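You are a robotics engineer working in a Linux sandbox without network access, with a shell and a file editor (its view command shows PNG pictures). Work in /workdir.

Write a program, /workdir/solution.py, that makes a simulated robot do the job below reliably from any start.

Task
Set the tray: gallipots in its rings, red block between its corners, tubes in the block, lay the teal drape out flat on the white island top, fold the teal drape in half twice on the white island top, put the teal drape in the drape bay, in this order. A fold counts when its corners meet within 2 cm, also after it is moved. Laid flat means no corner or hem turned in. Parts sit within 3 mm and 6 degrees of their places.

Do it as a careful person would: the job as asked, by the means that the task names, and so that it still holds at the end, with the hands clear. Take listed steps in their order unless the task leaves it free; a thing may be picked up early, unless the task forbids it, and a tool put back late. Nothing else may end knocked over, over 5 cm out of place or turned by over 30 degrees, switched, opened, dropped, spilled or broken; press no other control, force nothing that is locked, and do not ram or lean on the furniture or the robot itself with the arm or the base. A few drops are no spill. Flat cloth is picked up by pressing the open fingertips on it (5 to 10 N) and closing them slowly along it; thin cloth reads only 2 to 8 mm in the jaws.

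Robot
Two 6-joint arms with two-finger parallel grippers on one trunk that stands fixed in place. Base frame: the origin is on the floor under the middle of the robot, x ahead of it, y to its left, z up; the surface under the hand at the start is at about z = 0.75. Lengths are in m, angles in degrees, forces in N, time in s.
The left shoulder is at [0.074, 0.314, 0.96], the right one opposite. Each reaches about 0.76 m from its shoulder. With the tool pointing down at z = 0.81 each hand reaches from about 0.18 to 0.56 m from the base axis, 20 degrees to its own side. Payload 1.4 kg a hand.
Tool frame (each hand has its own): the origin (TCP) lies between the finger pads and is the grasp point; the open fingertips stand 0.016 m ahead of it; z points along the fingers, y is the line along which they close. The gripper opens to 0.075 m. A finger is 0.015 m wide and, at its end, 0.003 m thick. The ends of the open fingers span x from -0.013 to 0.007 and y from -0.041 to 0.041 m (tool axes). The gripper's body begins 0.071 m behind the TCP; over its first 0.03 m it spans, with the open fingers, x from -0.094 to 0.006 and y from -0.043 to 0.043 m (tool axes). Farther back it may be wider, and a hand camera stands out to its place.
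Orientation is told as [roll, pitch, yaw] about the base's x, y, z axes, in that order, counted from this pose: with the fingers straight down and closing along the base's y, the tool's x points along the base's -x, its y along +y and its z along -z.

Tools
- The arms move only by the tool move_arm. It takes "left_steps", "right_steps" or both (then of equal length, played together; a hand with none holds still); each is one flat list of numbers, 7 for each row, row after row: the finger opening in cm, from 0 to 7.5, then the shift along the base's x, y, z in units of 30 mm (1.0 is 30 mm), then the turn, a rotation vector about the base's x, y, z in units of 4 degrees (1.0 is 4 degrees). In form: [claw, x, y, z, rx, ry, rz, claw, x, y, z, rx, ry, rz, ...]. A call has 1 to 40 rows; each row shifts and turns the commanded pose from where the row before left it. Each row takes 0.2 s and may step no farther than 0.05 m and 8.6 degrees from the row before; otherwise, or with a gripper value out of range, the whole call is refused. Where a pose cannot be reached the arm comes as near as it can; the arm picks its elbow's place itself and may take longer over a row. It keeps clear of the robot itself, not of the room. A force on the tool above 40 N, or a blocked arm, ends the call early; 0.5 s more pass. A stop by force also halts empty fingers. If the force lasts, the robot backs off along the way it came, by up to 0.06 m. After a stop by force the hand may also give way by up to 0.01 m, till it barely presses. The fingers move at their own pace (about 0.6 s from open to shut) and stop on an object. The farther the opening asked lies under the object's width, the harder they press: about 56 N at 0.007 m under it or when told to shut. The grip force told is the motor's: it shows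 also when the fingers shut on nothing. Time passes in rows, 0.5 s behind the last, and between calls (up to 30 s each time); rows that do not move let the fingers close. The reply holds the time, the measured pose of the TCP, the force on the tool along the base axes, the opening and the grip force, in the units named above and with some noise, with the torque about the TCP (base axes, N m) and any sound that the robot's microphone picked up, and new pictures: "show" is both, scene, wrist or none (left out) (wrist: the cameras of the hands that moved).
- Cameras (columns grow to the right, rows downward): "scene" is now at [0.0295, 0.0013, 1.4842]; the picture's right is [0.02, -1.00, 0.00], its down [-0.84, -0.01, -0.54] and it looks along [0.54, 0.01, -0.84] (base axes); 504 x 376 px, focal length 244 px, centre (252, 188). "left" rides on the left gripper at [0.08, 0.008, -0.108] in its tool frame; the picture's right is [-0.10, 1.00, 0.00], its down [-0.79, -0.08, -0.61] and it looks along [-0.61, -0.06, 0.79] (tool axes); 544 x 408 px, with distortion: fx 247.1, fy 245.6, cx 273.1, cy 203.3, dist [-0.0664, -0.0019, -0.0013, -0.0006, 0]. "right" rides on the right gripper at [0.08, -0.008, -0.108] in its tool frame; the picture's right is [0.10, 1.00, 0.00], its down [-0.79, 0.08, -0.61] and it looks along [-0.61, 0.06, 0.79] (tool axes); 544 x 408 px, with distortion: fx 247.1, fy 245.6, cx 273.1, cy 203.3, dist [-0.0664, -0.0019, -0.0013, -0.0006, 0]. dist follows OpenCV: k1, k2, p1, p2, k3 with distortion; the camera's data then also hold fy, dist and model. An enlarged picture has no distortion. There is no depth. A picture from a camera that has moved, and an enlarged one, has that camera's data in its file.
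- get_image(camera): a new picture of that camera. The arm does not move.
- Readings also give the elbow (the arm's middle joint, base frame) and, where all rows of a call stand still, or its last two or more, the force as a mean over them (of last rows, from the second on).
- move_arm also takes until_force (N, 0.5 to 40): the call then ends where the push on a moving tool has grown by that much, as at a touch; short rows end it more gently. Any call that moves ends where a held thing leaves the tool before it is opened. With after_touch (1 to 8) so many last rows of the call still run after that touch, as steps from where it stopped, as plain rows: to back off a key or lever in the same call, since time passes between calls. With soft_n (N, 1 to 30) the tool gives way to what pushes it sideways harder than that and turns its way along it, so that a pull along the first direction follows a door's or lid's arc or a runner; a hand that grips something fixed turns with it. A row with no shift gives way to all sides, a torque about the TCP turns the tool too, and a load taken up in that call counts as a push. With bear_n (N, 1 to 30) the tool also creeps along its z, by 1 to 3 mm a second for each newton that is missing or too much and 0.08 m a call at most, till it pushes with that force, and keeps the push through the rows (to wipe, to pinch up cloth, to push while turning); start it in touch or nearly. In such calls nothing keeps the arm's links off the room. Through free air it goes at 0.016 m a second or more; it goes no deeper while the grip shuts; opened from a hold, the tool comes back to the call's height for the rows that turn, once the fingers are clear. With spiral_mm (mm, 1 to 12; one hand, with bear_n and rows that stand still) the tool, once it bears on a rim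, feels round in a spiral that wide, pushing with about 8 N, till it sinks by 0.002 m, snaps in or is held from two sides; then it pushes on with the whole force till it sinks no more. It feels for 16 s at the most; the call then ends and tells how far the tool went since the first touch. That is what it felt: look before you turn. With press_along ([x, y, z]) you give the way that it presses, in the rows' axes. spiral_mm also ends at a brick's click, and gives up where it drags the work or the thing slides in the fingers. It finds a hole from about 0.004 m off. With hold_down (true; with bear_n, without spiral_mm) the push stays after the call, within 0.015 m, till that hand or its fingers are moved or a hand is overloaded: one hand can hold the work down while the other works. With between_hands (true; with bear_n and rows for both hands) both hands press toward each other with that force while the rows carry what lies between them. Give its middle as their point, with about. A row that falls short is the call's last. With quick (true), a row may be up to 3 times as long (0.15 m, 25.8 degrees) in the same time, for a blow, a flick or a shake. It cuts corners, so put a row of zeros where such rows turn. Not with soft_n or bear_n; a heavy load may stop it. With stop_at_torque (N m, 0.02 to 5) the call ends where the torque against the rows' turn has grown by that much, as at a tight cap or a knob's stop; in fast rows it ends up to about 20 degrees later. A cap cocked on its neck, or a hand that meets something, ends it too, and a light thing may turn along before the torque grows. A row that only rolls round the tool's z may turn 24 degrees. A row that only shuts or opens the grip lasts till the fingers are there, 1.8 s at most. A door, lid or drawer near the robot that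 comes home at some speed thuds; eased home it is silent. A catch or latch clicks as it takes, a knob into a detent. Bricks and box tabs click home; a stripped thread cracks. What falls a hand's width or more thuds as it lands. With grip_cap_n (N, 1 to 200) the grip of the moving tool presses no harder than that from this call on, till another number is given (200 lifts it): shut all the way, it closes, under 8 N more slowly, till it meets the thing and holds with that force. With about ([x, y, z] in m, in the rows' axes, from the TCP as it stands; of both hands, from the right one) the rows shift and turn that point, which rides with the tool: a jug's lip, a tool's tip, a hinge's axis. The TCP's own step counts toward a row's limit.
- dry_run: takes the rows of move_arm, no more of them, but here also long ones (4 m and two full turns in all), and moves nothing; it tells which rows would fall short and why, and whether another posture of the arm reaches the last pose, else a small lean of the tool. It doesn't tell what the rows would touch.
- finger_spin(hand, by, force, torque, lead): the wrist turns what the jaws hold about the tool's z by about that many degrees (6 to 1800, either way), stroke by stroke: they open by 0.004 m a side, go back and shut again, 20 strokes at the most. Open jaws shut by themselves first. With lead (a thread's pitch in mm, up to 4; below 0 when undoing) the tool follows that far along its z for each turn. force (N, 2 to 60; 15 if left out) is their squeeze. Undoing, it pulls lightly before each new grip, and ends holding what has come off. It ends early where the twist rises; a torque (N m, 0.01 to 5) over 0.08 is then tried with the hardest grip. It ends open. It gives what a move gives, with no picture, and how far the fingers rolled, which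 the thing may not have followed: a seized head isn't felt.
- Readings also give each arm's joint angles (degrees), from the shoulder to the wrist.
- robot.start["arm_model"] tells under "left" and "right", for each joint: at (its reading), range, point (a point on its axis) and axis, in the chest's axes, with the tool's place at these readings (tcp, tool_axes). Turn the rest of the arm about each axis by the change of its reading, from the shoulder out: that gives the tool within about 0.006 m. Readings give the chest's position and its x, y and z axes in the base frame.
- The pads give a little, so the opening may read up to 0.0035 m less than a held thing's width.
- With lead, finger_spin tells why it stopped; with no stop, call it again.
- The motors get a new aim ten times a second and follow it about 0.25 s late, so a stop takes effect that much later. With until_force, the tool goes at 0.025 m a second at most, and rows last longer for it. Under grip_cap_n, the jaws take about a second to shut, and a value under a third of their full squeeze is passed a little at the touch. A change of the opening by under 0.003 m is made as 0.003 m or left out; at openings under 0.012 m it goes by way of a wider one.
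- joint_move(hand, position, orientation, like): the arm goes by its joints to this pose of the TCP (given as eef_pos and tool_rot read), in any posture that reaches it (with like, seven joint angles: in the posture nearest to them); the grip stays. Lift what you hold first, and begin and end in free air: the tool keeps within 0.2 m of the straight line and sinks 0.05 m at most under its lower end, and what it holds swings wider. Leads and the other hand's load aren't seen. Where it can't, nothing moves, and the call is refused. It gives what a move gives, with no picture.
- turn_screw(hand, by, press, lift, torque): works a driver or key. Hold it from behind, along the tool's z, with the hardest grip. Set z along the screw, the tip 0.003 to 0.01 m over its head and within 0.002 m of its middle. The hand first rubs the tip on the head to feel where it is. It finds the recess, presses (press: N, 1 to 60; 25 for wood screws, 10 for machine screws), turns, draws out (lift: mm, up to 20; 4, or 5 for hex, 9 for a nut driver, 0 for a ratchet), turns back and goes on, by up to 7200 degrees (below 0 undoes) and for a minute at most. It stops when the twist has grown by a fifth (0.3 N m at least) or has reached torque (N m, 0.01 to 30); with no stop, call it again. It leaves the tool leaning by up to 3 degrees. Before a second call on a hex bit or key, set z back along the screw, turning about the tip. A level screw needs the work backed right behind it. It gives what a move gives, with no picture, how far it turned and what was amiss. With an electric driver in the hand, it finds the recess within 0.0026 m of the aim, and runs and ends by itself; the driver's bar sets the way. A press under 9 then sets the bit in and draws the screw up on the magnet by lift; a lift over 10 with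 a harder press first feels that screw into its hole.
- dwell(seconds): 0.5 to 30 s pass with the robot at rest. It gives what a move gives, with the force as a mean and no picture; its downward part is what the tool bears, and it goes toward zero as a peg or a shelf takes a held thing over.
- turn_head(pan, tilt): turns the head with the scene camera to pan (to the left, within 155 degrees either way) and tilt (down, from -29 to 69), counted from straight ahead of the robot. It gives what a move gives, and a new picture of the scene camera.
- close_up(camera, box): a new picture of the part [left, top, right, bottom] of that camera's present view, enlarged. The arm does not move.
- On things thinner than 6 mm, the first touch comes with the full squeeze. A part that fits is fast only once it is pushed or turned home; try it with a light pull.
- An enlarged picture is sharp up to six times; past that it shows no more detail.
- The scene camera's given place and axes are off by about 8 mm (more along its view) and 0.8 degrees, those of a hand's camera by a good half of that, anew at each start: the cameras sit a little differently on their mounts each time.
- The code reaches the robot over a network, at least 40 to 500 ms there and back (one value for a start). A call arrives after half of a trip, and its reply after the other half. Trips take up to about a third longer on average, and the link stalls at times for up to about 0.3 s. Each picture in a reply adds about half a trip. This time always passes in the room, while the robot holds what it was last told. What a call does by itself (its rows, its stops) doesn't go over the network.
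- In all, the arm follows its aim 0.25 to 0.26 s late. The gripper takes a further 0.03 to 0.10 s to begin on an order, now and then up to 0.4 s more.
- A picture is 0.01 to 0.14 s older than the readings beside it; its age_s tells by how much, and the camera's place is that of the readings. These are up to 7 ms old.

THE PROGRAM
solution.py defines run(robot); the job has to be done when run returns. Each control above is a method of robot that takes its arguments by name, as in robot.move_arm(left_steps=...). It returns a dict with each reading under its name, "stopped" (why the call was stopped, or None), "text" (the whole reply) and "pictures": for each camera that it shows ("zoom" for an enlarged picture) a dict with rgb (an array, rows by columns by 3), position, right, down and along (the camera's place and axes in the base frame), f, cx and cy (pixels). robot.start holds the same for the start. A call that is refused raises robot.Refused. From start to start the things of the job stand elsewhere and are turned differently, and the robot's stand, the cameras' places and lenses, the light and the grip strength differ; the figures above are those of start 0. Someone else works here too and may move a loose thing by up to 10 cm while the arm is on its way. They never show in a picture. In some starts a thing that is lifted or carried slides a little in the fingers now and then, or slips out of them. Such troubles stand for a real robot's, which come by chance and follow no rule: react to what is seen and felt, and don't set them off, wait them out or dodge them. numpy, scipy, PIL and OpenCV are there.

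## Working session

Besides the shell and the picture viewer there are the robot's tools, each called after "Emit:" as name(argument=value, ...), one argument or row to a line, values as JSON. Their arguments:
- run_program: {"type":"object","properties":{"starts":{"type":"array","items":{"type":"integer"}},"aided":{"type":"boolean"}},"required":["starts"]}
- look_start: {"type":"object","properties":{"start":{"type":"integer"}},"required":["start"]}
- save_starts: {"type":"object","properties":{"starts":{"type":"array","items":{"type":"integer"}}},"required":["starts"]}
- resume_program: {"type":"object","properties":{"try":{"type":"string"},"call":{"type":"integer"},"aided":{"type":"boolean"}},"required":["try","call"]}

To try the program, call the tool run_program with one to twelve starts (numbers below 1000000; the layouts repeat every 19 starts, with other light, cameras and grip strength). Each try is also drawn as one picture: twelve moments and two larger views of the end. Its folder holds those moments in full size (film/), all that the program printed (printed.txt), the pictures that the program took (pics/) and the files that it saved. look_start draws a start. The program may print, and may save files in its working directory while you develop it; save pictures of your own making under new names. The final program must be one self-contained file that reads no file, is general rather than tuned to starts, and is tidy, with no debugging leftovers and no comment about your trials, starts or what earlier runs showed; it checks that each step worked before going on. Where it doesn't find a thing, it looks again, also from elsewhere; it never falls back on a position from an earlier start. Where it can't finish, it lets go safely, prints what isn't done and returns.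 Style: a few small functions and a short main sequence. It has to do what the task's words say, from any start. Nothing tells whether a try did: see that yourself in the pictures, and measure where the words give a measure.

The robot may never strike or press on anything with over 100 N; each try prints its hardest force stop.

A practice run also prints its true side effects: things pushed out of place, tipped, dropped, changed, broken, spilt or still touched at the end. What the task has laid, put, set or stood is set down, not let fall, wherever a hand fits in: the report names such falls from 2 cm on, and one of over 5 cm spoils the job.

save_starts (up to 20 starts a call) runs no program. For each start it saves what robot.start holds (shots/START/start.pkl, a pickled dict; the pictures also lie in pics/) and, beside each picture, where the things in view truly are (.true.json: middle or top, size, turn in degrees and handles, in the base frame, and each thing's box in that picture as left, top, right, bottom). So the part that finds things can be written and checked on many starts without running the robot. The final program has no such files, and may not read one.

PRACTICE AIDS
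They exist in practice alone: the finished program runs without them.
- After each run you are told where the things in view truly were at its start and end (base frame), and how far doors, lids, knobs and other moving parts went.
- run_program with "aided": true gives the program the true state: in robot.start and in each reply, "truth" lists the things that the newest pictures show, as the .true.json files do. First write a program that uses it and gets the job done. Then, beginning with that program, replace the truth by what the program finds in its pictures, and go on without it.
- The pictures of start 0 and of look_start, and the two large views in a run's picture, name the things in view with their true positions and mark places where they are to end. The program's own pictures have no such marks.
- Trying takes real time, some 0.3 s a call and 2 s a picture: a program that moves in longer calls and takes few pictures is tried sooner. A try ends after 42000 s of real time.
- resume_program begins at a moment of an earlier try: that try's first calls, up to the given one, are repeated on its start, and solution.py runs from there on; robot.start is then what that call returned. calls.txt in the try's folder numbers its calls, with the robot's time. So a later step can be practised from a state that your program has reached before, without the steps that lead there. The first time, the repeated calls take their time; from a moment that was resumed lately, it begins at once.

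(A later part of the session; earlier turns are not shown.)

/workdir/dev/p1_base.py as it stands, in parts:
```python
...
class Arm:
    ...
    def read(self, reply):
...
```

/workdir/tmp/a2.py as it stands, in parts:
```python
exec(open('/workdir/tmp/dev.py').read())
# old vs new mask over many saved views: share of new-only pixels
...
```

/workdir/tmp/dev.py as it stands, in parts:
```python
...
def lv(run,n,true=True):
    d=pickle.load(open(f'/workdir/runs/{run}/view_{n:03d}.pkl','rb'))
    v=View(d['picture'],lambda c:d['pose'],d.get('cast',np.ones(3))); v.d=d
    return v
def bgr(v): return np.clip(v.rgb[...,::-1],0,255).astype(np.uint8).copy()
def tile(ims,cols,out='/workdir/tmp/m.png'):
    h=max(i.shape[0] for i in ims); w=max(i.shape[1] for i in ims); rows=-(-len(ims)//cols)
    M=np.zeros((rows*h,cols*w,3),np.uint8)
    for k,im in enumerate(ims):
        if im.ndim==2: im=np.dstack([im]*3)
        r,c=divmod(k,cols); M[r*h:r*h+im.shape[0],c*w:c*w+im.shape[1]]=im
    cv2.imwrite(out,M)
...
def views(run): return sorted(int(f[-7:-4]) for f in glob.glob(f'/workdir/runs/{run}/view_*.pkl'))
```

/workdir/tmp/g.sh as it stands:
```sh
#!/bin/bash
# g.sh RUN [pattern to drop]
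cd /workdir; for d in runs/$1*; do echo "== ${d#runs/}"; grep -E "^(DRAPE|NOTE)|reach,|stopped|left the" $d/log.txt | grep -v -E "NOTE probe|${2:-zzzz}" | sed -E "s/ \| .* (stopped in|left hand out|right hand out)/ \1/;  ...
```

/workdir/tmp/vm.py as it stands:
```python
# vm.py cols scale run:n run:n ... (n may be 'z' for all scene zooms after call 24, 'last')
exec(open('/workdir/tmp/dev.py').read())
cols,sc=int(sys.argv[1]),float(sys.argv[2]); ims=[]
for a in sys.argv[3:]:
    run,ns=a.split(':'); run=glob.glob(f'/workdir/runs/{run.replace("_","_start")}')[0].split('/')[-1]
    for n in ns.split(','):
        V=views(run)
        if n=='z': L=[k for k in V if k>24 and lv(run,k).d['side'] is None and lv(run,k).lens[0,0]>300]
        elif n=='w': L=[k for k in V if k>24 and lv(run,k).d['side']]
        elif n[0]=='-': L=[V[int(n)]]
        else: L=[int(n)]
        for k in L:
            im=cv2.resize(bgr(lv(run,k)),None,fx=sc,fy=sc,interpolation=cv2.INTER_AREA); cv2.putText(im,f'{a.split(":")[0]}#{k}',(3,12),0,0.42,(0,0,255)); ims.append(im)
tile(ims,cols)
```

Emit:
run_program(
  starts=[0,4,9,3,11,14],
  aided=true,
)

```text
start 0: the program ran to its end; ended at 325 s after 174 calls; force stops 0; side effects: none; picture: runs/043_start0/film.png
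truly, at the start (base frame, m): steel gallipot middle [0.287, 0.375, 0.765], turned -32.0 degrees; steel gallipot middle [0.36, 0.375, 0.765], turned -90.0 degrees; red tube block middle [0.425, 0.362, 0.764], turned -100.0 degrees; flushing tube middle [0.519, 0.37, 0.794], turned -107.0 degrees; flushing tube middle [0.561, 0.357, 0.794], turned -107.0 degrees; teal drape middle [0.434, -0.245, 0.756], its own corners [[0.354, -0.088, 0.751], [0.28, -0.433, 0.751], [0.496, -0.38, 0.751], [0.569, -0.05, 0.751]], 48% lying open; white island top top [0.475, -0.165, 0.75], turned -90.0 degrees; drape bay top [0.486, 0.18, 0.754], turned -90.0 degrees; transfer tray middle [0.428, 0.18, 0.76], turned -90.0 degrees; island labels drawer middle [0.36, 0.115, 0.617], slid to 0.0 (shut 0.0, open 0.361); white tube stand middle [0.54, 0.363, 0.763], turned -107.0 degrees
truly, at the end (base frame, m): steel gallipot middle [0.287, 0.375, 0.765], turned -32.0 degrees; steel gallipot middle [0.36, 0.375, 0.765], turned -90.0 degrees; red tube block middle [0.425, 0.362, 0.764], turned -100.0 degrees; flushing tube middle [0.519, 0.37, 0.794], turned -107.0 degrees; flushing tube middle [0.561, 0.357, 0.794], turned -107.0 degrees; teal drape middle [0.445, -0.208, 0.753], its own corners [[0.259, -0.155, 0.767], [0.555, -0.117, 0.773], [0.581, -0.076, 0.751], [0.245, -0.16, 0.751]], 50% lying open; white island top top [0.475, -0.165, 0.75], turned -90.0 degrees; drape bay top [0.486, 0.18, 0.754], turned -90.0 degrees; island denuding drawer middle [0.36, -0.495, 0.617], slid to 0.0 (shut 0.0, open 0.361); yellow carry incubator lid middle [0.329, -0.905, 0.913], turned to -0.0 degrees (shut 0.0, open 95.0); yellow carry incubator middle [0.34, -0.905, 0.838], turned 90.0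 degrees; white tube stand middle [0.54, 0.363, 0.763], turned -107.0 degrees
truly, parts that move: island labels drawer slides from 0 (shut) to 361 (open) mm: 0 at the start, 0 to 0 on the way, 0 at the end; island denuding drawer slides from 0 (shut) to 361 (open) mm: 0 at the start, 0 to 0 on the way, 0 at the end; yellow carry incubator lid turns from 0 (shut) to 95 (open) degrees: -0 at the start, -0 to -0 on the way, -0 at the end; island tissue drawer slides from 0 (shut) to 361 (open) mm: 0 at the start, 0 to 0 on the way, 0 at the end; island blocks drawer slides from 0 (shut) to 361 (open) mm: 0 at the start, 0 to 0 on the way, 0 at the end; island fourth cable flap turns from 0 (shut) to 95 (open) degrees: -0 at the start, -0 to -0 on the way, -0 at the end; island third cable flap turns from 0 (shut) to 95 (open) degrees: -0 at the start, -0 to -0 on the way, -0 at the end; yellow carry incubator power switch turns from -11 (shut) to 11 (open) degrees: -11 at the start, -11 to -11 on the way, -11 at the end

start 4: the program ran to its end; ended at 259 s after 152 calls; force stops 0; side effects: none; picture: runs/043_start4/film.png
truly, at the start (base frame, m): steel gallipot middle [0.306, 0.308, 0.765], turned -158.0 degrees; steel gallipot middle [0.438, 0.328, 0.765], turned -105.0 degrees; red tube block middle [0.497, 0.331, 0.764], turned -91.0 degrees; flushing tube middle [0.553, 0.345, 0.794], turned -90.0 degrees; flushing tube middle [0.597, 0.345, 0.794], turned -90.0 degrees; teal drape middle [0.443, -0.259, 0.756], its own corners [[0.305, -0.148, 0.751], [0.378, -0.493, 0.751], [0.554, -0.357, 0.751], [0.486, -0.026, 0.751]], 47% lying open; white island top top [0.525, -0.215, 0.75], turned -90.0 degrees; drape bay top [0.536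, 0.13, 0.754], turned -90.0 degrees; transfer tray middle [0.478, 0.13, 0.76], turned -90.0 degrees; island labels drawer middle [0.41, 0.065, 0.617], slid to 0.0 (shut 0.0, open 0.361); white tube stand middle [0.575, 0.345, 0.763], turned -90.0 degrees
truly, at the end (base frame, m): steel gallipot middle [0.306, 0.308, 0.765], turned -158.0 degrees; steel gallipot middle [0.438, 0.328, 0.765], turned -105.0 degrees; red tube block middle [0.497, 0.331, 0.764], turned -91.0 degrees; flushing tube middle [0.553, 0.345, 0.794], turned -90.0 degrees; flushing tube middle [0.597, 0.345, 0.794], turned -90.0 degrees; teal drape middle [0.446, -0.203, 0.753], its own corners [[0.413, -0.03, 0.754], [0.632, -0.231, 0.759], [0.64, -0.236, 0.751], [0.374, -0.01, 0.752]], 51% lying open; white island top top [0.525, -0.215, 0.75], turned -90.0 degrees; drape bay top [0.536, 0.13, 0.754], turned -90.0 degrees; island denuding drawer middle [0.41, -0.545, 0.617], slid to 0.0 (shut 0.0, open 0.361)
truly, parts that move: island labels drawer slides from 0 (shut) to 361 (open) mm: 0 at the start, 0 to 0 on the way, 0 at the end; island denuding drawer slides from 0 (shut) to 361 (open) mm: 0 at the start, 0 to 0 on the way, 0 at the end; island tissue drawer slides from 0 (shut) to 361 (open) mm: 0 at the start, 0 to 0 on the way, 0 at the end; island blocks drawer slides from 0 (shut) to 361 (open) mm: 0 at the start, 0 to 0 on the way, 0 at the end; island fourth cable flap turns from 0 (shut) to 95 (open) degrees: -0 at the start, -0 to -0 on the way, -0 at the end; island third cable flap turns from 0 (shut) to 95 (open) degrees: -0 at the start, -0 to -0 on the way, -0 at the end

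start 9: the program ran to its end; ended at 298 s after 158 calls; force stops 0; side effects: none; picture: runs/043_start9/film.png
truly, at the start (base frame, m): steel gallipot middle [0.295, 0.306, 0.765], turned -78.0 degrees; steel gallipot middle [0.361, 0.283, 0.765], turned -91.0 degrees; red tube block middle [0.435, 0.279, 0.764], turned -99.0 degrees; flushing tube middle [0.529, 0.255, 0.794], turned -75.0 degrees; flushing tube middle [0.571, 0.266, 0.794], turned -75.0 degrees; teal drape middle [0.462, -0.344, 0.756], its own corners [[0.314, -0.248, 0.751], [0.423, -0.584, 0.751], [0.583, -0.43, 0.751], [0.482, -0.108, 0.751]], 48% lying open; white island top top [0.475, -0.265, 0.75], turned -90.0 degrees; drape bay top [0.486, 0.08, 0.754], turned -90.0 degrees; transfer tray middle [0.428, 0.08, 0.76], turned -90.0 degrees; island labels drawer middle [0.36, 0.015, 0.617], slid to 0.0 (shut 0.0, open 0.361); white tube stand middle [0.55, 0.261, 0.763], turned -75.0 degrees
truly, at the end (base frame, m): steel gallipot middle [0.295, 0.306, 0.765], turned -78.0 degrees; steel gallipot middle [0.361, 0.283, 0.765], turned -91.0 degrees; red tube block middle [0.435, 0.279, 0.764], turned -99.0 degrees; flushing tube middle [0.529, 0.255, 0.794], turned -75.0 degrees; flushing tube middle [0.571, 0.266, 0.794], turned -75.0 degrees; teal drape middle [0.469, -0.197, 0.754], its own corners [[0.459, -0.051, 0.769], [0.625, -0.275, 0.77], [0.644, -0.273, 0.753], [0.458, -0.051, 0.751]], 48% lying open; white island top top [0.475, -0.265, 0.75], turned -90.0 degrees; drape bay top [0.486, 0.08, 0.754], turned -90.0 degrees; island denuding drawer middle [0.36, -0.595, 0.617], slid to 0.0 (shut 0.0, open 0.361)
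truly, parts that move: island labels drawer slides from 0 (shut) to 361 (open) mm: 0 at the start, 0 to 0 on the way, 0 at the end; island denuding drawer slides from 0 (shut) to 361 (open) mm: 0 at the start, 0 to 0 on the way, 0 at the end; island tissue drawer slides from 0 (shut) to 361 (open) mm: 0 at the start, 0 to 0 on the way, 0 at the end; island blocks drawer slides from 0 (shut) to 361 (open) mm: 0 at the start, 0 to 0 on the way, 0 at the end; island third cable flap turns from 0 (shut) to 95 (open) degrees: -0 at the start, -0 to -0 on the way, -0 at the end; island fourth cable flap turns from 0 (shut) to 95 (open) degrees: -0 at the start, -0 to -0 on the way, -0 at the end

start 3: the program ran to its end; ended at 376 s after 170 calls; force stops 0; side effects: none; picture: runs/043_start3/film.png
truly, at the start (base frame, m): steel gallipot middle [0.314, 0.423, 0.765], turned 122.0 degrees; steel gallipot middle [0.399, 0.449, 0.765], turned -63.0 degrees; red tube block middle [0.531, 0.421, 0.764], turned -99.0 degrees; flushing tube middle [0.629, 0.447, 0.794], turned -86.0 degrees; flushing tube middle [0.673, 0.45, 0.794], turned -86.0 degrees; teal drape middle [0.429, -0.178, 0.756], its own corners [[0.363, -0.015, 0.751], [0.259, -0.352, 0.751], [0.479, -0.318, 0.751], [0.58, 0.004, 0.751]], 47% lying open; white island top top [0.525, -0.115, 0.75], turned -90.0 degrees; drape bay top [0.536, 0.23, 0.754], turned -90.0 degrees; transfer tray middle [0.478, 0.23, 0.76], turned -90.0 degrees; island labels drawer middle [0.41, 0.165, 0.617], slid to 0.0 (shut 0.0, open 0.361)
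truly, at the end (base frame, m): steel gallipot middle [0.314, 0.423, 0.765], turned 122.0 degrees; steel gallipot middle [0.399, 0.449, 0.765], turned -63.0 degrees; red tube block middle [0.531, 0.421, 0.764], turned -99.0 degrees; flushing tube middle [0.629, 0.447, 0.794], turned -86.0 degrees; flushing tube middle [0.673, 0.45, 0.794], turned -86.0 degrees; teal drape middle [0.455, -0.219, 0.752], its own corners [[0.295, -0.095, 0.753], [0.634, -0.155, 0.769], [0.634, -0.146, 0.754], [0.283, -0.103, 0.752]], 51% lying open; white island top top [0.525, -0.115, 0.75], turned -90.0 degrees; drape bay top [0.536, 0.23, 0.754], turned -90.0 degrees; yellow carry incubator lid middle [0.379, -0.855, 0.913], turned to -0.0 degrees (shut 0.0, open 95.0); yellow carry incubator middle [0.39, -0.855, 0.838], turned 90.0 degrees; island denuding drawer middle [0.41, -0.445, 0.617], slid to 0.0 (shut 0.0, open 0.361); yellow carry incubator latch middle [0.497, -0.855, 0.933], turned to 0.0 degrees (shut 0.0, open 90.0); transfer tray middle [0.478, 0.23, 0.76], turned -90.0 degrees
truly, parts that move: island labels drawer slides from 0 (shut) to 361 (open) mm: 0 at the start, 0 to 0 on the way, 0 at the end; yellow carry incubator lid turns from 0 (shut) to 95 (open) degrees: -0 at the start, -0 to -0 on the way, -0 at the end; island denuding drawer slides from 0 (shut) to 361 (open) mm: 0 at the start, 0 to 0 on the way, 0 at the end; island tissue drawer slides from 0 (shut) to 361 (open) mm: 0 at the start, 0 to 0 on the way, 0 at the end; island blocks drawer slides from 0 (shut) to 361 (open) mm: 0 at the start, 0 to 0 on the way, 0 at the end; yellow carry incubator latch turns from 0 (shut) to 90 (open) degrees: 0 at the start, 0 to 0 on the way, 0 at the end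; yellow carry incubator power switch turns from -11 (shut) to 11 (open) degrees: -11 at the start, -11 to -11 on the way, -11 at the end; island fourth cable flap turns from 0 (shut) to 95 (open) degrees: -0 at the start, -0 to -0 on the way, -0 at the end

start 11: the program ran to its end; ended at 323 s after 170 calls; force stops 0; side effects: none; picture: runs/043_start11/film.png
truly, at the start (base frame, m): steel gallipot middle [0.26, 0.421, 0.765], turned 161.0 degrees; steel gallipot middle [0.35, 0.411, 0.765], turned -94.0 degrees; red tube block middle [0.465, 0.419, 0.764], turned 109.0 degrees; flushing tube middle [0.581, 0.422, 0.794], turned -111.0 degrees; flushing tube middle [0.623, 0.407, 0.794], turned -111.0 degrees; teal drape middle [0.469, -0.171, 0.756], its own corners [[0.376, -0.021, 0.751], [0.332, -0.371, 0.751], [0.543, -0.3, 0.751], [0.587, 0.035, 0.751]], 47% lying open; white island top top [0.475, -0.115, 0.75], turned -90.0 degrees; drape bay top [0.486, 0.23, 0.754], turned -90.0 degrees; transfer tray middle [0.428, 0.23, 0.76], turned -90.0 degrees; white tube stand middle [0.602, 0.414, 0.763], turned -111.0 degrees; island labels drawer middle [0.36, 0.165, 0.617], slid to 0.0 (shut 0.0, open 0.361)
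truly, at the end (base frame, m): steel gallipot middle [0.26, 0.421, 0.765], turned 161.0 degrees; steel gallipot middle [0.35, 0.411, 0.765], turned -94.0 degrees; red tube block middle [0.465, 0.419, 0.764], turned 109.0 degrees; flushing tube middle [0.581, 0.422, 0.794], turned -111.0 degrees; flushing tube middle [0.623, 0.407, 0.794], turned -111.0 degrees; teal drape middle [0.443, -0.196, 0.753], its own corners [[0.352, -0.027, 0.754], [0.63, -0.193, 0.764], [0.64, -0.187, 0.751], [0.335, -0.025, 0.751]], 51% lying open; white island top top [0.475, -0.115, 0.75], turned -90.0 degrees; drape bay top [0.486, 0.23, 0.754], turned -90.0 degrees; yellow carry incubator lid middle [0.329, -0.855, 0.913], turned to -0.0 degrees (shut 0.0, open 95.0); island denuding drawer middle [0.36, -0.445, 0.617], slid to 0.0 (shut 0.0, open 0.361); yellow carry incubator middle [0.34, -0.855, 0.838], turned 90.0 degrees; yellow carry incubator latch middle [0.447, -0.855, 0.933], turned to 0.0 degrees (shut 0.0, open 90.0); transfer tray middle [0.428, 0.23, 0.76], turned -90.0 degrees
truly, parts that move: island labels drawer slides from 0 (shut) to 361 (open) mm: 0 at the start, 0 to 0 on the way, 0 at the end; island denuding drawer slides from 0 (shut) to 361 (open) mm: 0 at the start, 0 to 0 on the way, 0 at the end; yellow carry incubator lid turns from 0 (shut) to 95 (open) degrees: -0 at the start, -0 to -0 on the way, -0 at the end; yellow carry incubator latch turns from 0 (shut) to 90 (open) degrees: 0 at the start, 0 to 0 on the way, 0 at the end; island tissue drawer slides from 0 (shut) to 361 (open) mm: 0 at the start, 0 to 0 on the way, 0 at the end; island fourth cable flap turns from 0 (shut) to 95 (open) degrees: -0 at the start, -0 to -0 on the way, -0 at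 the end; island blocks drawer slides from 0 (shut) to 361 (open) mm: 0 at the start, 0 to 0 on the way, 0 at the end; yellow carry incubator power switch turns from -11 (shut) to 11 (open) degrees: -11 at the start, -11 to -11 on the way, -11 at the end

start 14: the program ran to its end; ended at 299 s after 153 calls; force stops 0; side effects: none; picture: runs/043_start14/film.png
truly, at the start (base frame, m): steel gallipot middle [0.297, 0.261, 0.765], turned -72.0 degrees; steel gallipot middle [0.381, 0.255, 0.765], turned 105.0 degrees; red tube block middle [0.491, 0.275, 0.764], turned -83.0 degrees; flushing tube middle [0.564, 0.294, 0.794], turned -93.0 degrees; flushing tube middle [0.608, 0.292, 0.794], turned -93.0 degrees; teal drape middle [0.379, -0.332, 0.756], its own corners [[0.26, -0.202, 0.751], [0.279, -0.554, 0.751], [0.473, -0.445, 0.751], [0.458, -0.109, 0.751]], 47% lying open; white island top top [0.475, -0.265, 0.75], turned -90.0 degrees; drape bay top [0.486, 0.08, 0.754], turned -90.0 degrees; transfer tray middle [0.428, 0.08, 0.76], turned -90.0 degrees; island labels drawer middle [0.36, 0.015, 0.617], slid to 0.0 (shut 0.0, open 0.361); white tube stand middle [0.586, 0.293, 0.763], turned -93.0 degrees
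truly, at the end (base frame, m): steel gallipot middle [0.297, 0.261, 0.765], turned -72.0 degrees; steel gallipot middle [0.381, 0.255, 0.765], turned 105.0 degrees; red tube block middle [0.491, 0.275, 0.764], turned -83.0 degrees; flushing tube middle [0.564, 0.294, 0.794], turned -93.0 degrees; flushing tube middle [0.608, 0.292, 0.794], turned -93.0 degrees; teal drape middle [0.476, -0.2, 0.754], its own corners [[0.513, -0.04, 0.768], [0.626, -0.307, 0.769], [0.626, -0.318, 0.751], [0.495, -0.051, 0.751]], 48% lying open; white island top top [0.475, -0.265, 0.75], turned -90.0 degrees; drape bay top [0.486, 0.08, 0.754], turned -90.0 degrees; island denuding drawer middle [0.36, -0.595, 0.617], slid to 0.0 (shut 0.0, open 0.361)
truly, parts that move: island labels drawer slides from 0 (shut) to 361 (open) mm: 0 at the start, 0 to 0 on the way, 0 at the end; island denuding drawer slides from 0 (shut) to 361 (open) mm: 0 at the start, 0 to 0 on the way, 0 at the end; island blocks drawer slides from 0 (shut) to 361 (open) mm: 0 at the start, 0 to 0 on the way, 0 at the end; island fourth cable flap turns from 0 (shut) to 95 (open) degrees: -0 at the start, -0 to -0 on the way, -0 at the end; island third cable flap turns from 0 (shut) to 95 (open) degrees: -0 at the start, -0 to -0 on the way, -0 at the end
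```

```bash
cd /workdir; tmp/g.sh 043 "NOTE (slide|\{|press|free|stroke|flat|fold1|closer|touch)|DRAPE" | grep -v "flat " | cut -c1-110; python3 - <<'E'
exec(open('/workdir/tmp/dev.py').read())
ims=[]
for k in (0,9,3):
    run=f'043_start{k}'
    L=[n for n in views(run) if (v:=lv(run,n)).d['side'] and v.lens[0,0]>300]
    for n in L[:2]+L[3:6]+L[7:8]:
        im=bgr(lv(run,n)); im=cv2.resize(im,None,fx=.5,fy=.5,interpolation=cv2.INTER_AREA); cv2.putText(im,f'{k}#{n}',(3,12),0,0.42,(0,0,255)); ims.append(im)
for k in (0,4,9,3,11,14):
    run=f'043_start{k}'; ims.append(cv2.resize(bgr(lv(run,views(run)[-2])),(272,204),interpolation=cv2.INTER_AREA))
tile(ims,6)
E
```

```text
== 043_start0
scoop left .0027 taken .0274 reach .0303
scoop right .0012 taken .0263 reach .0296
scoop right .002 taken .0253 reach .0143
scoop left .002 taken .0253 reach .0131
landed -33 -3 21 -53 31 28 
mend iron top-bot -53. 31. 28. cam off -1. 0. 0. False
mend slide top-bot -43. 36. 24. cam off -2. -3. 0. False
mend slide top-bot -37. 31. 20. cam off 0. -4. 0. False
mend look top-bot -40. 26. 18. cam off -1. -5. 0. False
mend iron top-bot -49. -16. 26. cam off 4. -6. 0. False
mend slide top-bot 1. -18. 20. cam off 4. -7. 0. False
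mend slide top-bot 8. -17. 18. cam off 2. -4. 0. False
mend look top-bot 3. -14. 16. cam off 2. -4. 0. False
mended 3 -14 16 -41 26 20 
turned 14 5 16 -26 -41 22 
== 043_start11
scoop left .0028 taken .0285 reach .0309
#37 move_arm t=77.3 stopped in row 2 right hand : the held thing left the tool
scoop right .0 taken .0251 reach .0286
scoop right .0022 taken .0293 reach .0267
scoop right .0024 taken .0265 reach .0134
scoop left .0019 taken .0279 reach .0155
landed -58 -9 18 -55 8 9 
mend iron top-bot -55. 8. 9. cam off 2. 0. 0. False
mend slide top-bot -16. 2. 13. cam off 3. 0. 0. False
mend slide top-bot -13. 2. 13. cam off 3. 1. 0. False
mend look top-bot -11. 2. 12. cam off 3. 1. 0. False
mend iron top-bot 4. -17. 3. cam off 2. -6. 0. False
mend slide top-bot 7. -17. 3. cam off 3. -8. 0. False
mend slide top-bot 7. -14. 3. cam off 3. -7. 0. False
mend look top-bot 5. -14. 3. cam off 2. -7. 0. False
mended 5 -14 3 -12 1 13 
turned 17 -2 3 -10 -6 13 
== 043_start14
scoop left .0022 taken .029 reach .0306
scoop right .0022 taken .0269 reach .0311
scoop right .0022 taken .0269 reach .0132
scoop left .0019 taken .0263 reach .013
landed -47 -8 3 -27 22 20 
mend iron top-bot -27. 22. 20. cam off -5. 7. 0. False
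mend slide top-bot -1. 20. 21. cam off -5. 5. 0. False
mend slide top-bot -1. 16. 21. cam off -3. 7. 0. False
mend look top-bot 4. 11. 18. cam off -3. 7. 0. False
mend iron top-bot 15. -6. 3. cam off 8. -2. 0. False
mend slide top-bot 18. -7. 4. cam off 13. -6. 0. False
mend slide top-bot 18. -7. 4. cam off 14. -5. 0. False
mend look top-bot 18. -7. 4. cam off 13. -5. 0. False
mended 18 -7 4 5 10 18 
turned 18 11 17 0 11 18 
== 043_start3
scoop left .0027 taken .0279 reach .0318
scoop right .0019 taken .0266 reach .0295
scoop right .0023 taken .0265 reach .0154
scoop left .0021 taken .027 reach .0165
landed -53 -5 7 -53 13 5 
mend iron top-bot -53. 13. 5. cam off -20. 9. 0. False
mend slide top-bot -25. 11. 16. cam off -20. 9. 0. False
mend slide top-bot -9. -0. 15. cam off -20. 10. 0. False
mend look top-bot -9. -0. 15. cam off -19. 10. 0. False
mend iron top-bot 7. -12. 1. cam off -22. -1. 0. False
mend slide top-bot 9. -11. 1. cam off -20. -1. 0. False
mend slide top-bot 9. -11. 1. cam off -20. -0. 0. False
mend look top-bot 10. -11. 1. cam off -19. -1. 0. False
mended 10 -11 1 -9 0 15 
turned 12 8 1 0 -9 15 
== 043_start4
scoop left .0025 taken .0278 reach .0302
scoop right .0027 taken .0263 reach .0319
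scoop right .0023 taken .0266 reach .0153
scoop left .0019 taken .0269 reach .015
landed -61 -15 18 -15 4 16 
mend iron top-bot -15. 4. 16. cam off -2. 8. 0. False
mend slide top-bot -5. 1. 9. cam off -2. 8. 0. False
mend slide top-bot -5. 1. 9. cam off -1. 7. 0. False
mend look top-bot -5. 1. 9. cam off -1. 7. 0. False
mend iron top-bot -55. -13. 24. cam off -0. 1. 0. False
mend slide top-bot 22. -26. 1. cam off 0. -1. 0. False
mend slide top-bot 20. -23. 2. cam off 0. -1. 0. False
mend look top-bot 20. -22. 1. cam off -0. 1. 0. False
mended 20 -22 1 -6 1 9 
turned 39 -20 2 -8 5 8 
== 043_start9
scoop left .0017 taken .0278 reach .0346
scoop right .0021 taken .0272 reach .0331
scoop right .0082 taken .0272 reach .0135
scoop left .0019 taken .0278 reach .0134
landed -9 -9 9 -42 18 14 
mend iron top-bot -42. 18. 14. cam off 1. -5. 0. False
mend slide top-bot -30. 11. 19. cam off -0. -8. 0. False
mend slide top-bot -19. 6. 18. cam off 2. -5. 0. False
mend look top-bot -18. 6. 18. cam off 2. -4. 0. False
mend iron top-bot -9. -8. 9. cam off 5. -8. 0. False
mend slide top-bot -5. -7. 5. cam off 5. -10. 0. False
mend slide top-bot -5. -7. 5. cam off 5. -9. 0. False
mend look top-bot -5. -7. 5. cam off 5. -10. 0. False
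mended -5 -7 5 -18 6 17 
turned 1 0 18 -19 -2 17 
```

View /workdir/tmp/m.png

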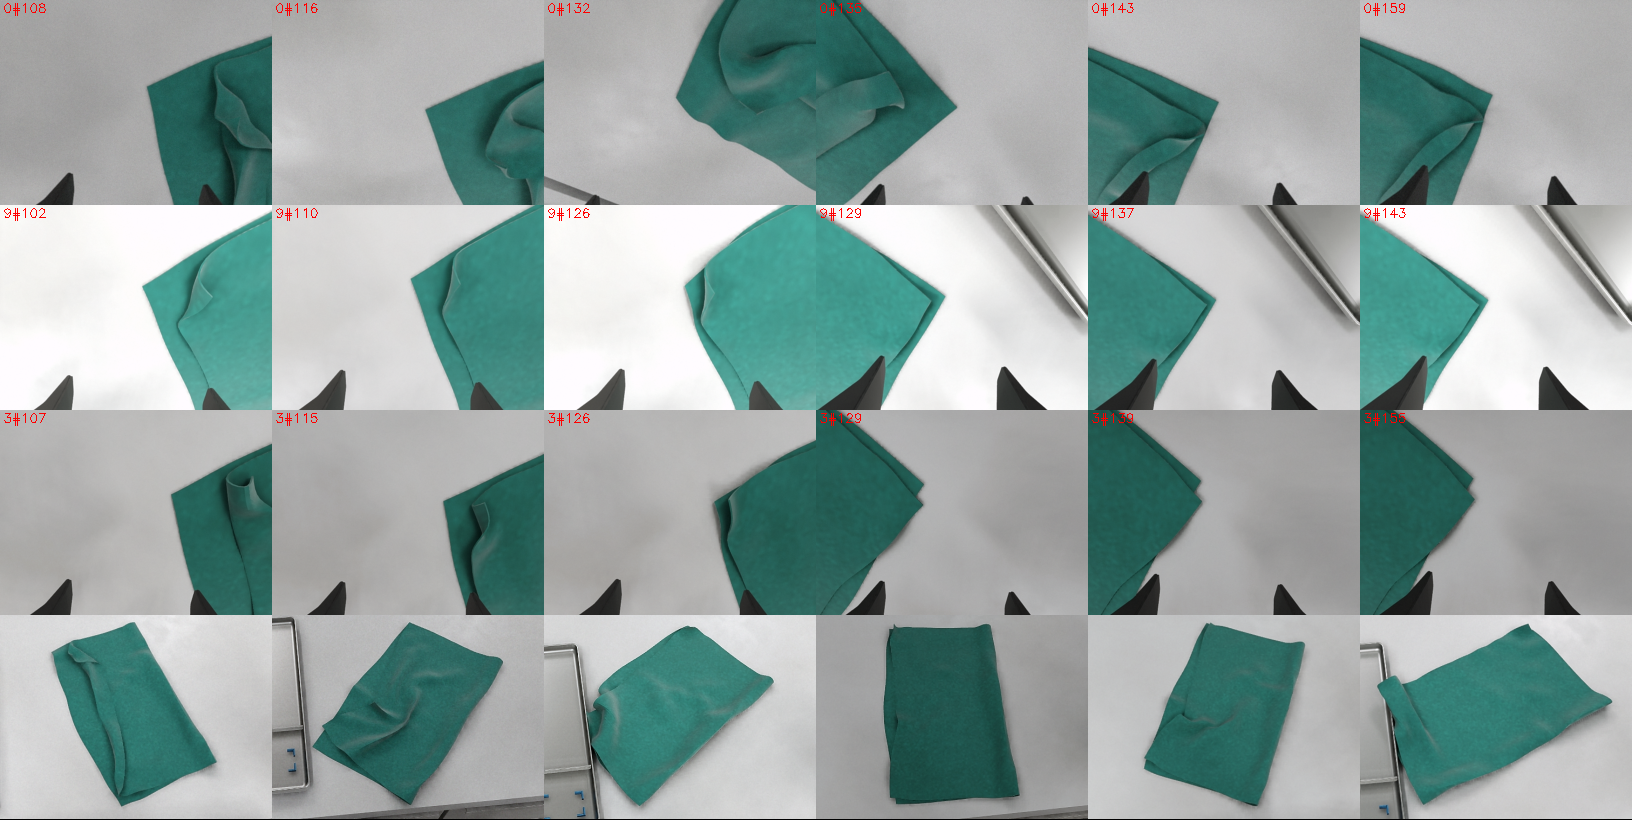

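```bash
cd /workdir; for k in 3 4 14; do echo == $k; grep -E "^DRAPE \[|NOTE (stroke|mend|closer|free|touch|probe)" runs/043_start$k/log.txt | sed -E "s/\{.*//; s/NOTE //; s/array|np.float64//g; s/[][(),}]/ /g; s/ +/ /g; s/0\.([0-9])/.\1/g; s/(\.[0-9])[0-9]{3} /\1 /g" | uniq | sed -n '4,34p' | cut -c1-100; done; python3 tmp/vm.py 5 0.6 043_3:z 043_14:z
```

```text
== 3
free left .4 -.1 .0 .0 
free right .4 -.4 -.0 -.0 
free left .4 -.1 -.0 -.002 
free right .4 -.4 .004 -.0 
closer .0 tips .4 -.1 .7 .4 -.4 .7 63.0 109.0 
probe over
DRAPE 464 -118 769 432 -444 771 482 -462 751 505 -108 752 
touch left -.0 .0 -.0 roll 48.0
touch right .0 -.0 .0 roll 6.0
DRAPE 451 -116 759 425 -450 756 478 -463 751 504 -111 752 
mend iron top-bot -53. 13. 5. cam off -20. 9. 0. False
stroke right err -.6 -.1 -.7 lean 2.0
stroke end .075 -11.9 .4 -.9 
DRAPE 514 -126 752 440 -457 767 465 -468 751 507 -114 751 
mend slide top-bot -25. 11. 16. cam off -20. 9. 0. False
stroke right err -2.162 .0 -.9 lean 2.0
stroke end .0 -1.5 4.8 .1 
DRAPE 514 -126 752 464 -465 769 473 -465 754 507 -114 751 
mend slide top-bot -9. -0. 15. cam off -20. 10. 0. False
DRAPE 514 -126 752 464 -465 769 473 -465 754 507 -114 751 
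mend look top-bot -9. -0. 15. cam off -19. 10. 0. False
DRAPE 514 -126 752 464 -465 769 473 -465 754 507 -114 751 
mend iron top-bot 7. -12. 1. cam off -22. -1. 0. False
stroke right err -1.5 1.1 -.7 lean 2.0
stroke end .075 -14.0 -.6 -1.4 
DRAPE 499 -119 753 466 -462 769 475 -462 754 490 -108 752 
mend slide top-bot 9. -11. 1. cam off -20. -1. 0. False
stroke right err .7 -.8 -.9 lean 2.0
stroke end .0 1.1 -.6 .4 
DRAPE 499 -120 753 466 -462 769 475 -462 754 490 -109 752 
mend slide top-bot 9. -11. 1. cam off -20. -0. 0. False
== 4
free left .5 -.0 .0 .0 
free right .4 -.434 -.003 -.0 
free left .5 -.0 -.0 .0 
free right .485 -.4 .0 -.0 
closer .003 tips .4 -.1 .7 .441 -.4 .7 6.0 102.0 
probe over
DRAPE 448 -107 778 443 -431 769 492 -444 751 506 -90 752 
touch left .0 .0 -.0 roll 36.0
touch right .0 -.0 -.0 roll 7.0
DRAPE 449 -107 770 473 -443 767 488 -447 751 510 -92 752 
mend iron top-bot -15. 4. 16. cam off -2. 8. 0. False
stroke right err .2 .9 -.7 lean 2.0
stroke end .075 -1.4 -.0 -1.6 
DRAPE 458 -109 776 469 -451 760 474 -452 751 513 -96 752 
mend slide top-bot -5. 1. 9. cam off -2. 8. 0. False
DRAPE 458 -109 776 469 -451 760 474 -452 751 513 -96 752 
mend slide top-bot -5. 1. 9. cam off -1. 7. 0. False
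DRAPE 458 -109 776 469 -451 760 474 -452 751 513 -96 752 
mend look top-bot -5. 1. 9. cam off -1. 7. 0. False
DRAPE 458 -109 776 469 -451 760 474 -452 751 513 -96 752 
mend iron top-bot -55. -13. 24. cam off -0. 1. 0. False
stroke right err -1.8 -.0 -.7 lean 2.0
stroke end .0 -1.4 -.1 -1.5 
DRAPE 525 -118 753 470 -449 760 476 -450 751 503 -92 752 
mend slide top-bot 22. -26. 1. cam off 0. -1. 0. False
stroke right err -.8 .7 -.9 lean 1.0
stroke end .0 3.5 -3.5 .692 
DRAPE 526 -118 754 470 -449 760 476 -450 751 506 -95 752 
mend slide top-bot 20. -23. 2. cam off 0. -1. 0. False
stroke right err .0 1.8 -.8 lean 1.0
stroke end .0 3.256 -1.7 .3 
== 14
free left .4 -.072 -.0 .0 
free right .4 -.4 -.0 .004 
free left .4 -.0 .001 .0 
free right .4 -.4 .005 -.0 
closer .002 tips .4 -.0 .7 .4 -.3 .7 62.0 106.0 
probe over
DRAPE 425 -86 772 436 -412 770 487 -426 751 471 -72 751 
touch left .0 .001 -.0 roll 29.0
touch right -.0 -.0 .0 roll 6.0
DRAPE 422 -78 754 454 -406 771 481 -428 751 469 -70 751 
mend iron top-bot -27. 22. 20. cam off -5. 7. 0. False
stroke right err -.4 1.0 -.7 lean 2.0
stroke end .0 -11.282 .2 -1.4 
DRAPE 486 -80 754 469 -412 772 470 -432 751 471 -74 751 
mend slide top-bot -1. 20. 21. cam off -5. 5. 0. False
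stroke right err -.5 -.7 -.8 lean 2.0
stroke end .0 -.9 3.8 -.7 
DRAPE 486 -80 754 469 -415 772 470 -431 751 471 -74 751 
mend slide top-bot -1. 16. 21. cam off -3. 7. 0. False
stroke right err .0 1.3 -.8 lean 2.0
stroke end .031 -.9 3.1 -1.1 
DRAPE 486 -80 754 473 -418 769 469 -429 751 471 -74 751 
mend look top-bot 4. 11. 18. cam off -3. 7. 0. False
DRAPE 486 -80 754 473 -418 769 469 -429 751 471 -74 751 
mend iron top-bot 15. -6. 3. cam off 8. -2. 0. False
stroke right err -.1 -.6 -.7 lean 2.0
stroke end .0 -9.8 -1.6 -1.8 
DRAPE 486 -80 755 475 -417 769 470 -427 751 468 -73 751 
mend slide top-bot 18. -7. 4. cam off 13. -6. 0. False
DRAPE 486 -80 755 475 -417 769 470 -427 751 468 -73 751 
mend slide top-bot 18. -7. 4. cam off 14. -5. 0. False
```

View /workdir/tmp/m.png

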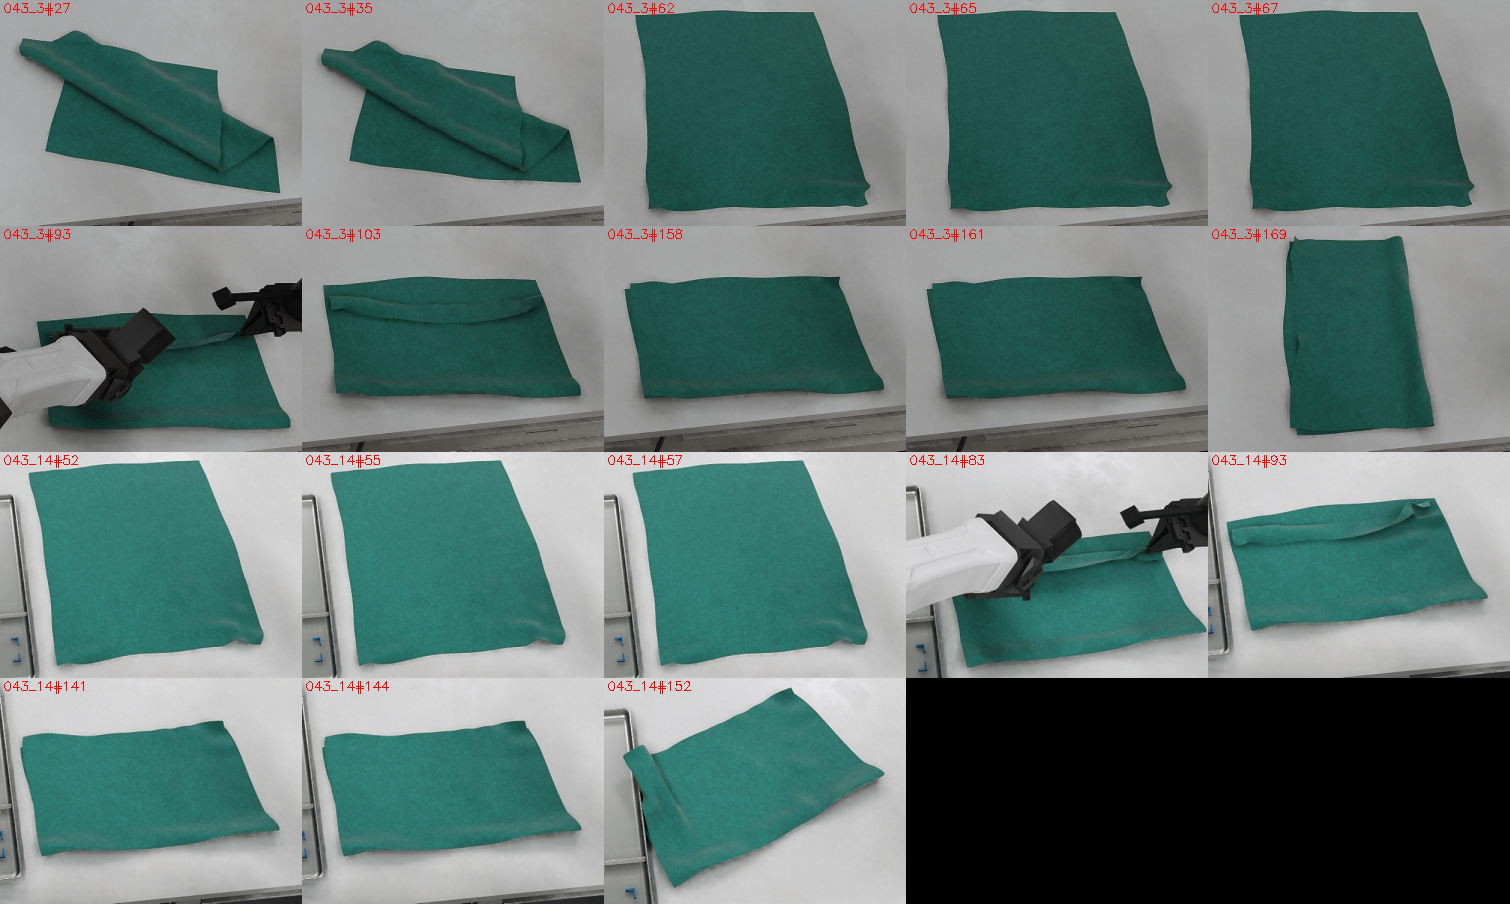

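```bash
cd /workdir; for k in 0 3 4 9 11 14; do echo == $k; grep -E "^DRAPE \[|NOTE (closer|free|probe)" runs/043_start$k/log.txt | sed -E "s/\{.*//; s/NOTE //; s/array|np.float64//g; s/[][(),}]/ /g; s/ +/ /g; s/0\.([0-9])/.\1/g" | uniq | sed -n '4,9p' | cut -c1-100; done; python3 - <<'E'
exec(open('/workdir/tmp/dev.py').read())
ims=[]
for k in (14,3):
    run=f'043_start{k}'
    L=[n for n in views(run) if (v:=lv(run,n)).d['side'] and n>50 and v.lens[0,0]<300][:6]
    for n in L:
        im=bgr(lv(run,n))[:300,90:460].copy(); cv2.putText(im,f'{k}#{n}',(3,12),0,0.42,(0,0,255)); ims.append(im)
tile(ims[2:6]+ims[8:],4)
E
```

```text
== 0
free left .5203 -.0596 .0019 .0023 
free right .4862 -.4122 .0064 -.004 
closer .0019 tips .4763 -.0781 .7674 .4441 -.3877 .7687 64.0 103.0 
probe over
DRAPE 461 -64 777 447 -395 770 498 -415 751 510 -61 751 
DRAPE 473 -64 772 442 -386 779 495 -417 751 506 -61 751 
== 3
free left .4934 -.1121 -.0011 -.002 
free right .4533 -.4493 .004 -.0028 
closer .0 tips .4469 -.1289 .7671 .4103 -.4244 .7686 63.0 109.0 
probe over
DRAPE 464 -118 769 432 -444 771 482 -462 751 505 -108 752 
DRAPE 451 -116 759 425 -450 756 478 -463 751 504 -111 752 
== 4
free left .5081 -.0884 -.0037 .0023 
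free right .485 -.4372 .0033 -.0032 
closer .003 tips .4623 -.1117 .7679 .441 -.4128 .7681 6.0 102.0 
probe over
DRAPE 448 -107 778 443 -431 769 492 -444 751 506 -90 752 
DRAPE 449 -107 770 473 -443 767 488 -447 751 510 -92 752 
== 9
free left .5158 -.1116 -.0005 .0036 
free right .5138 -.4682 .006 -.0016 
closer .0004 tips .4715 -.1336 .7715 .4675 -.4485 .7666 64.0 87.0 
probe over
DRAPE 459 -113 778 469 -441 770 522 -461 751 502 -106 751 
DRAPE 486 -113 760 481 -443 765 523 -461 751 495 -104 751 
== 11
free left .4927 -.1065 .0015 .0028 
free right .4708 -.4533 .0043 -.0021 
closer .0 tips .4451 -.1259 .769 .427 -.4314 .7669 58.0 103.0 
probe over
DRAPE 431 -114 779 425 -442 769 477 -454 751 491 -100 751 
DRAPE 434 -110 769 415 -448 760 470 -456 751 492 -101 751 
== 14
free left .4708 -.0667 .001 .0053 
free right .4742 -.4202 .005 -.0021 
closer .002 tips .4249 -.0868 .7671 .4304 -.3975 .7682 62.0 106.0 
probe over
DRAPE 425 -86 772 436 -412 770 487 -426 751 471 -72 751 
DRAPE 422 -78 754 454 -406 771 481 -428 751 469 -70 751 
```

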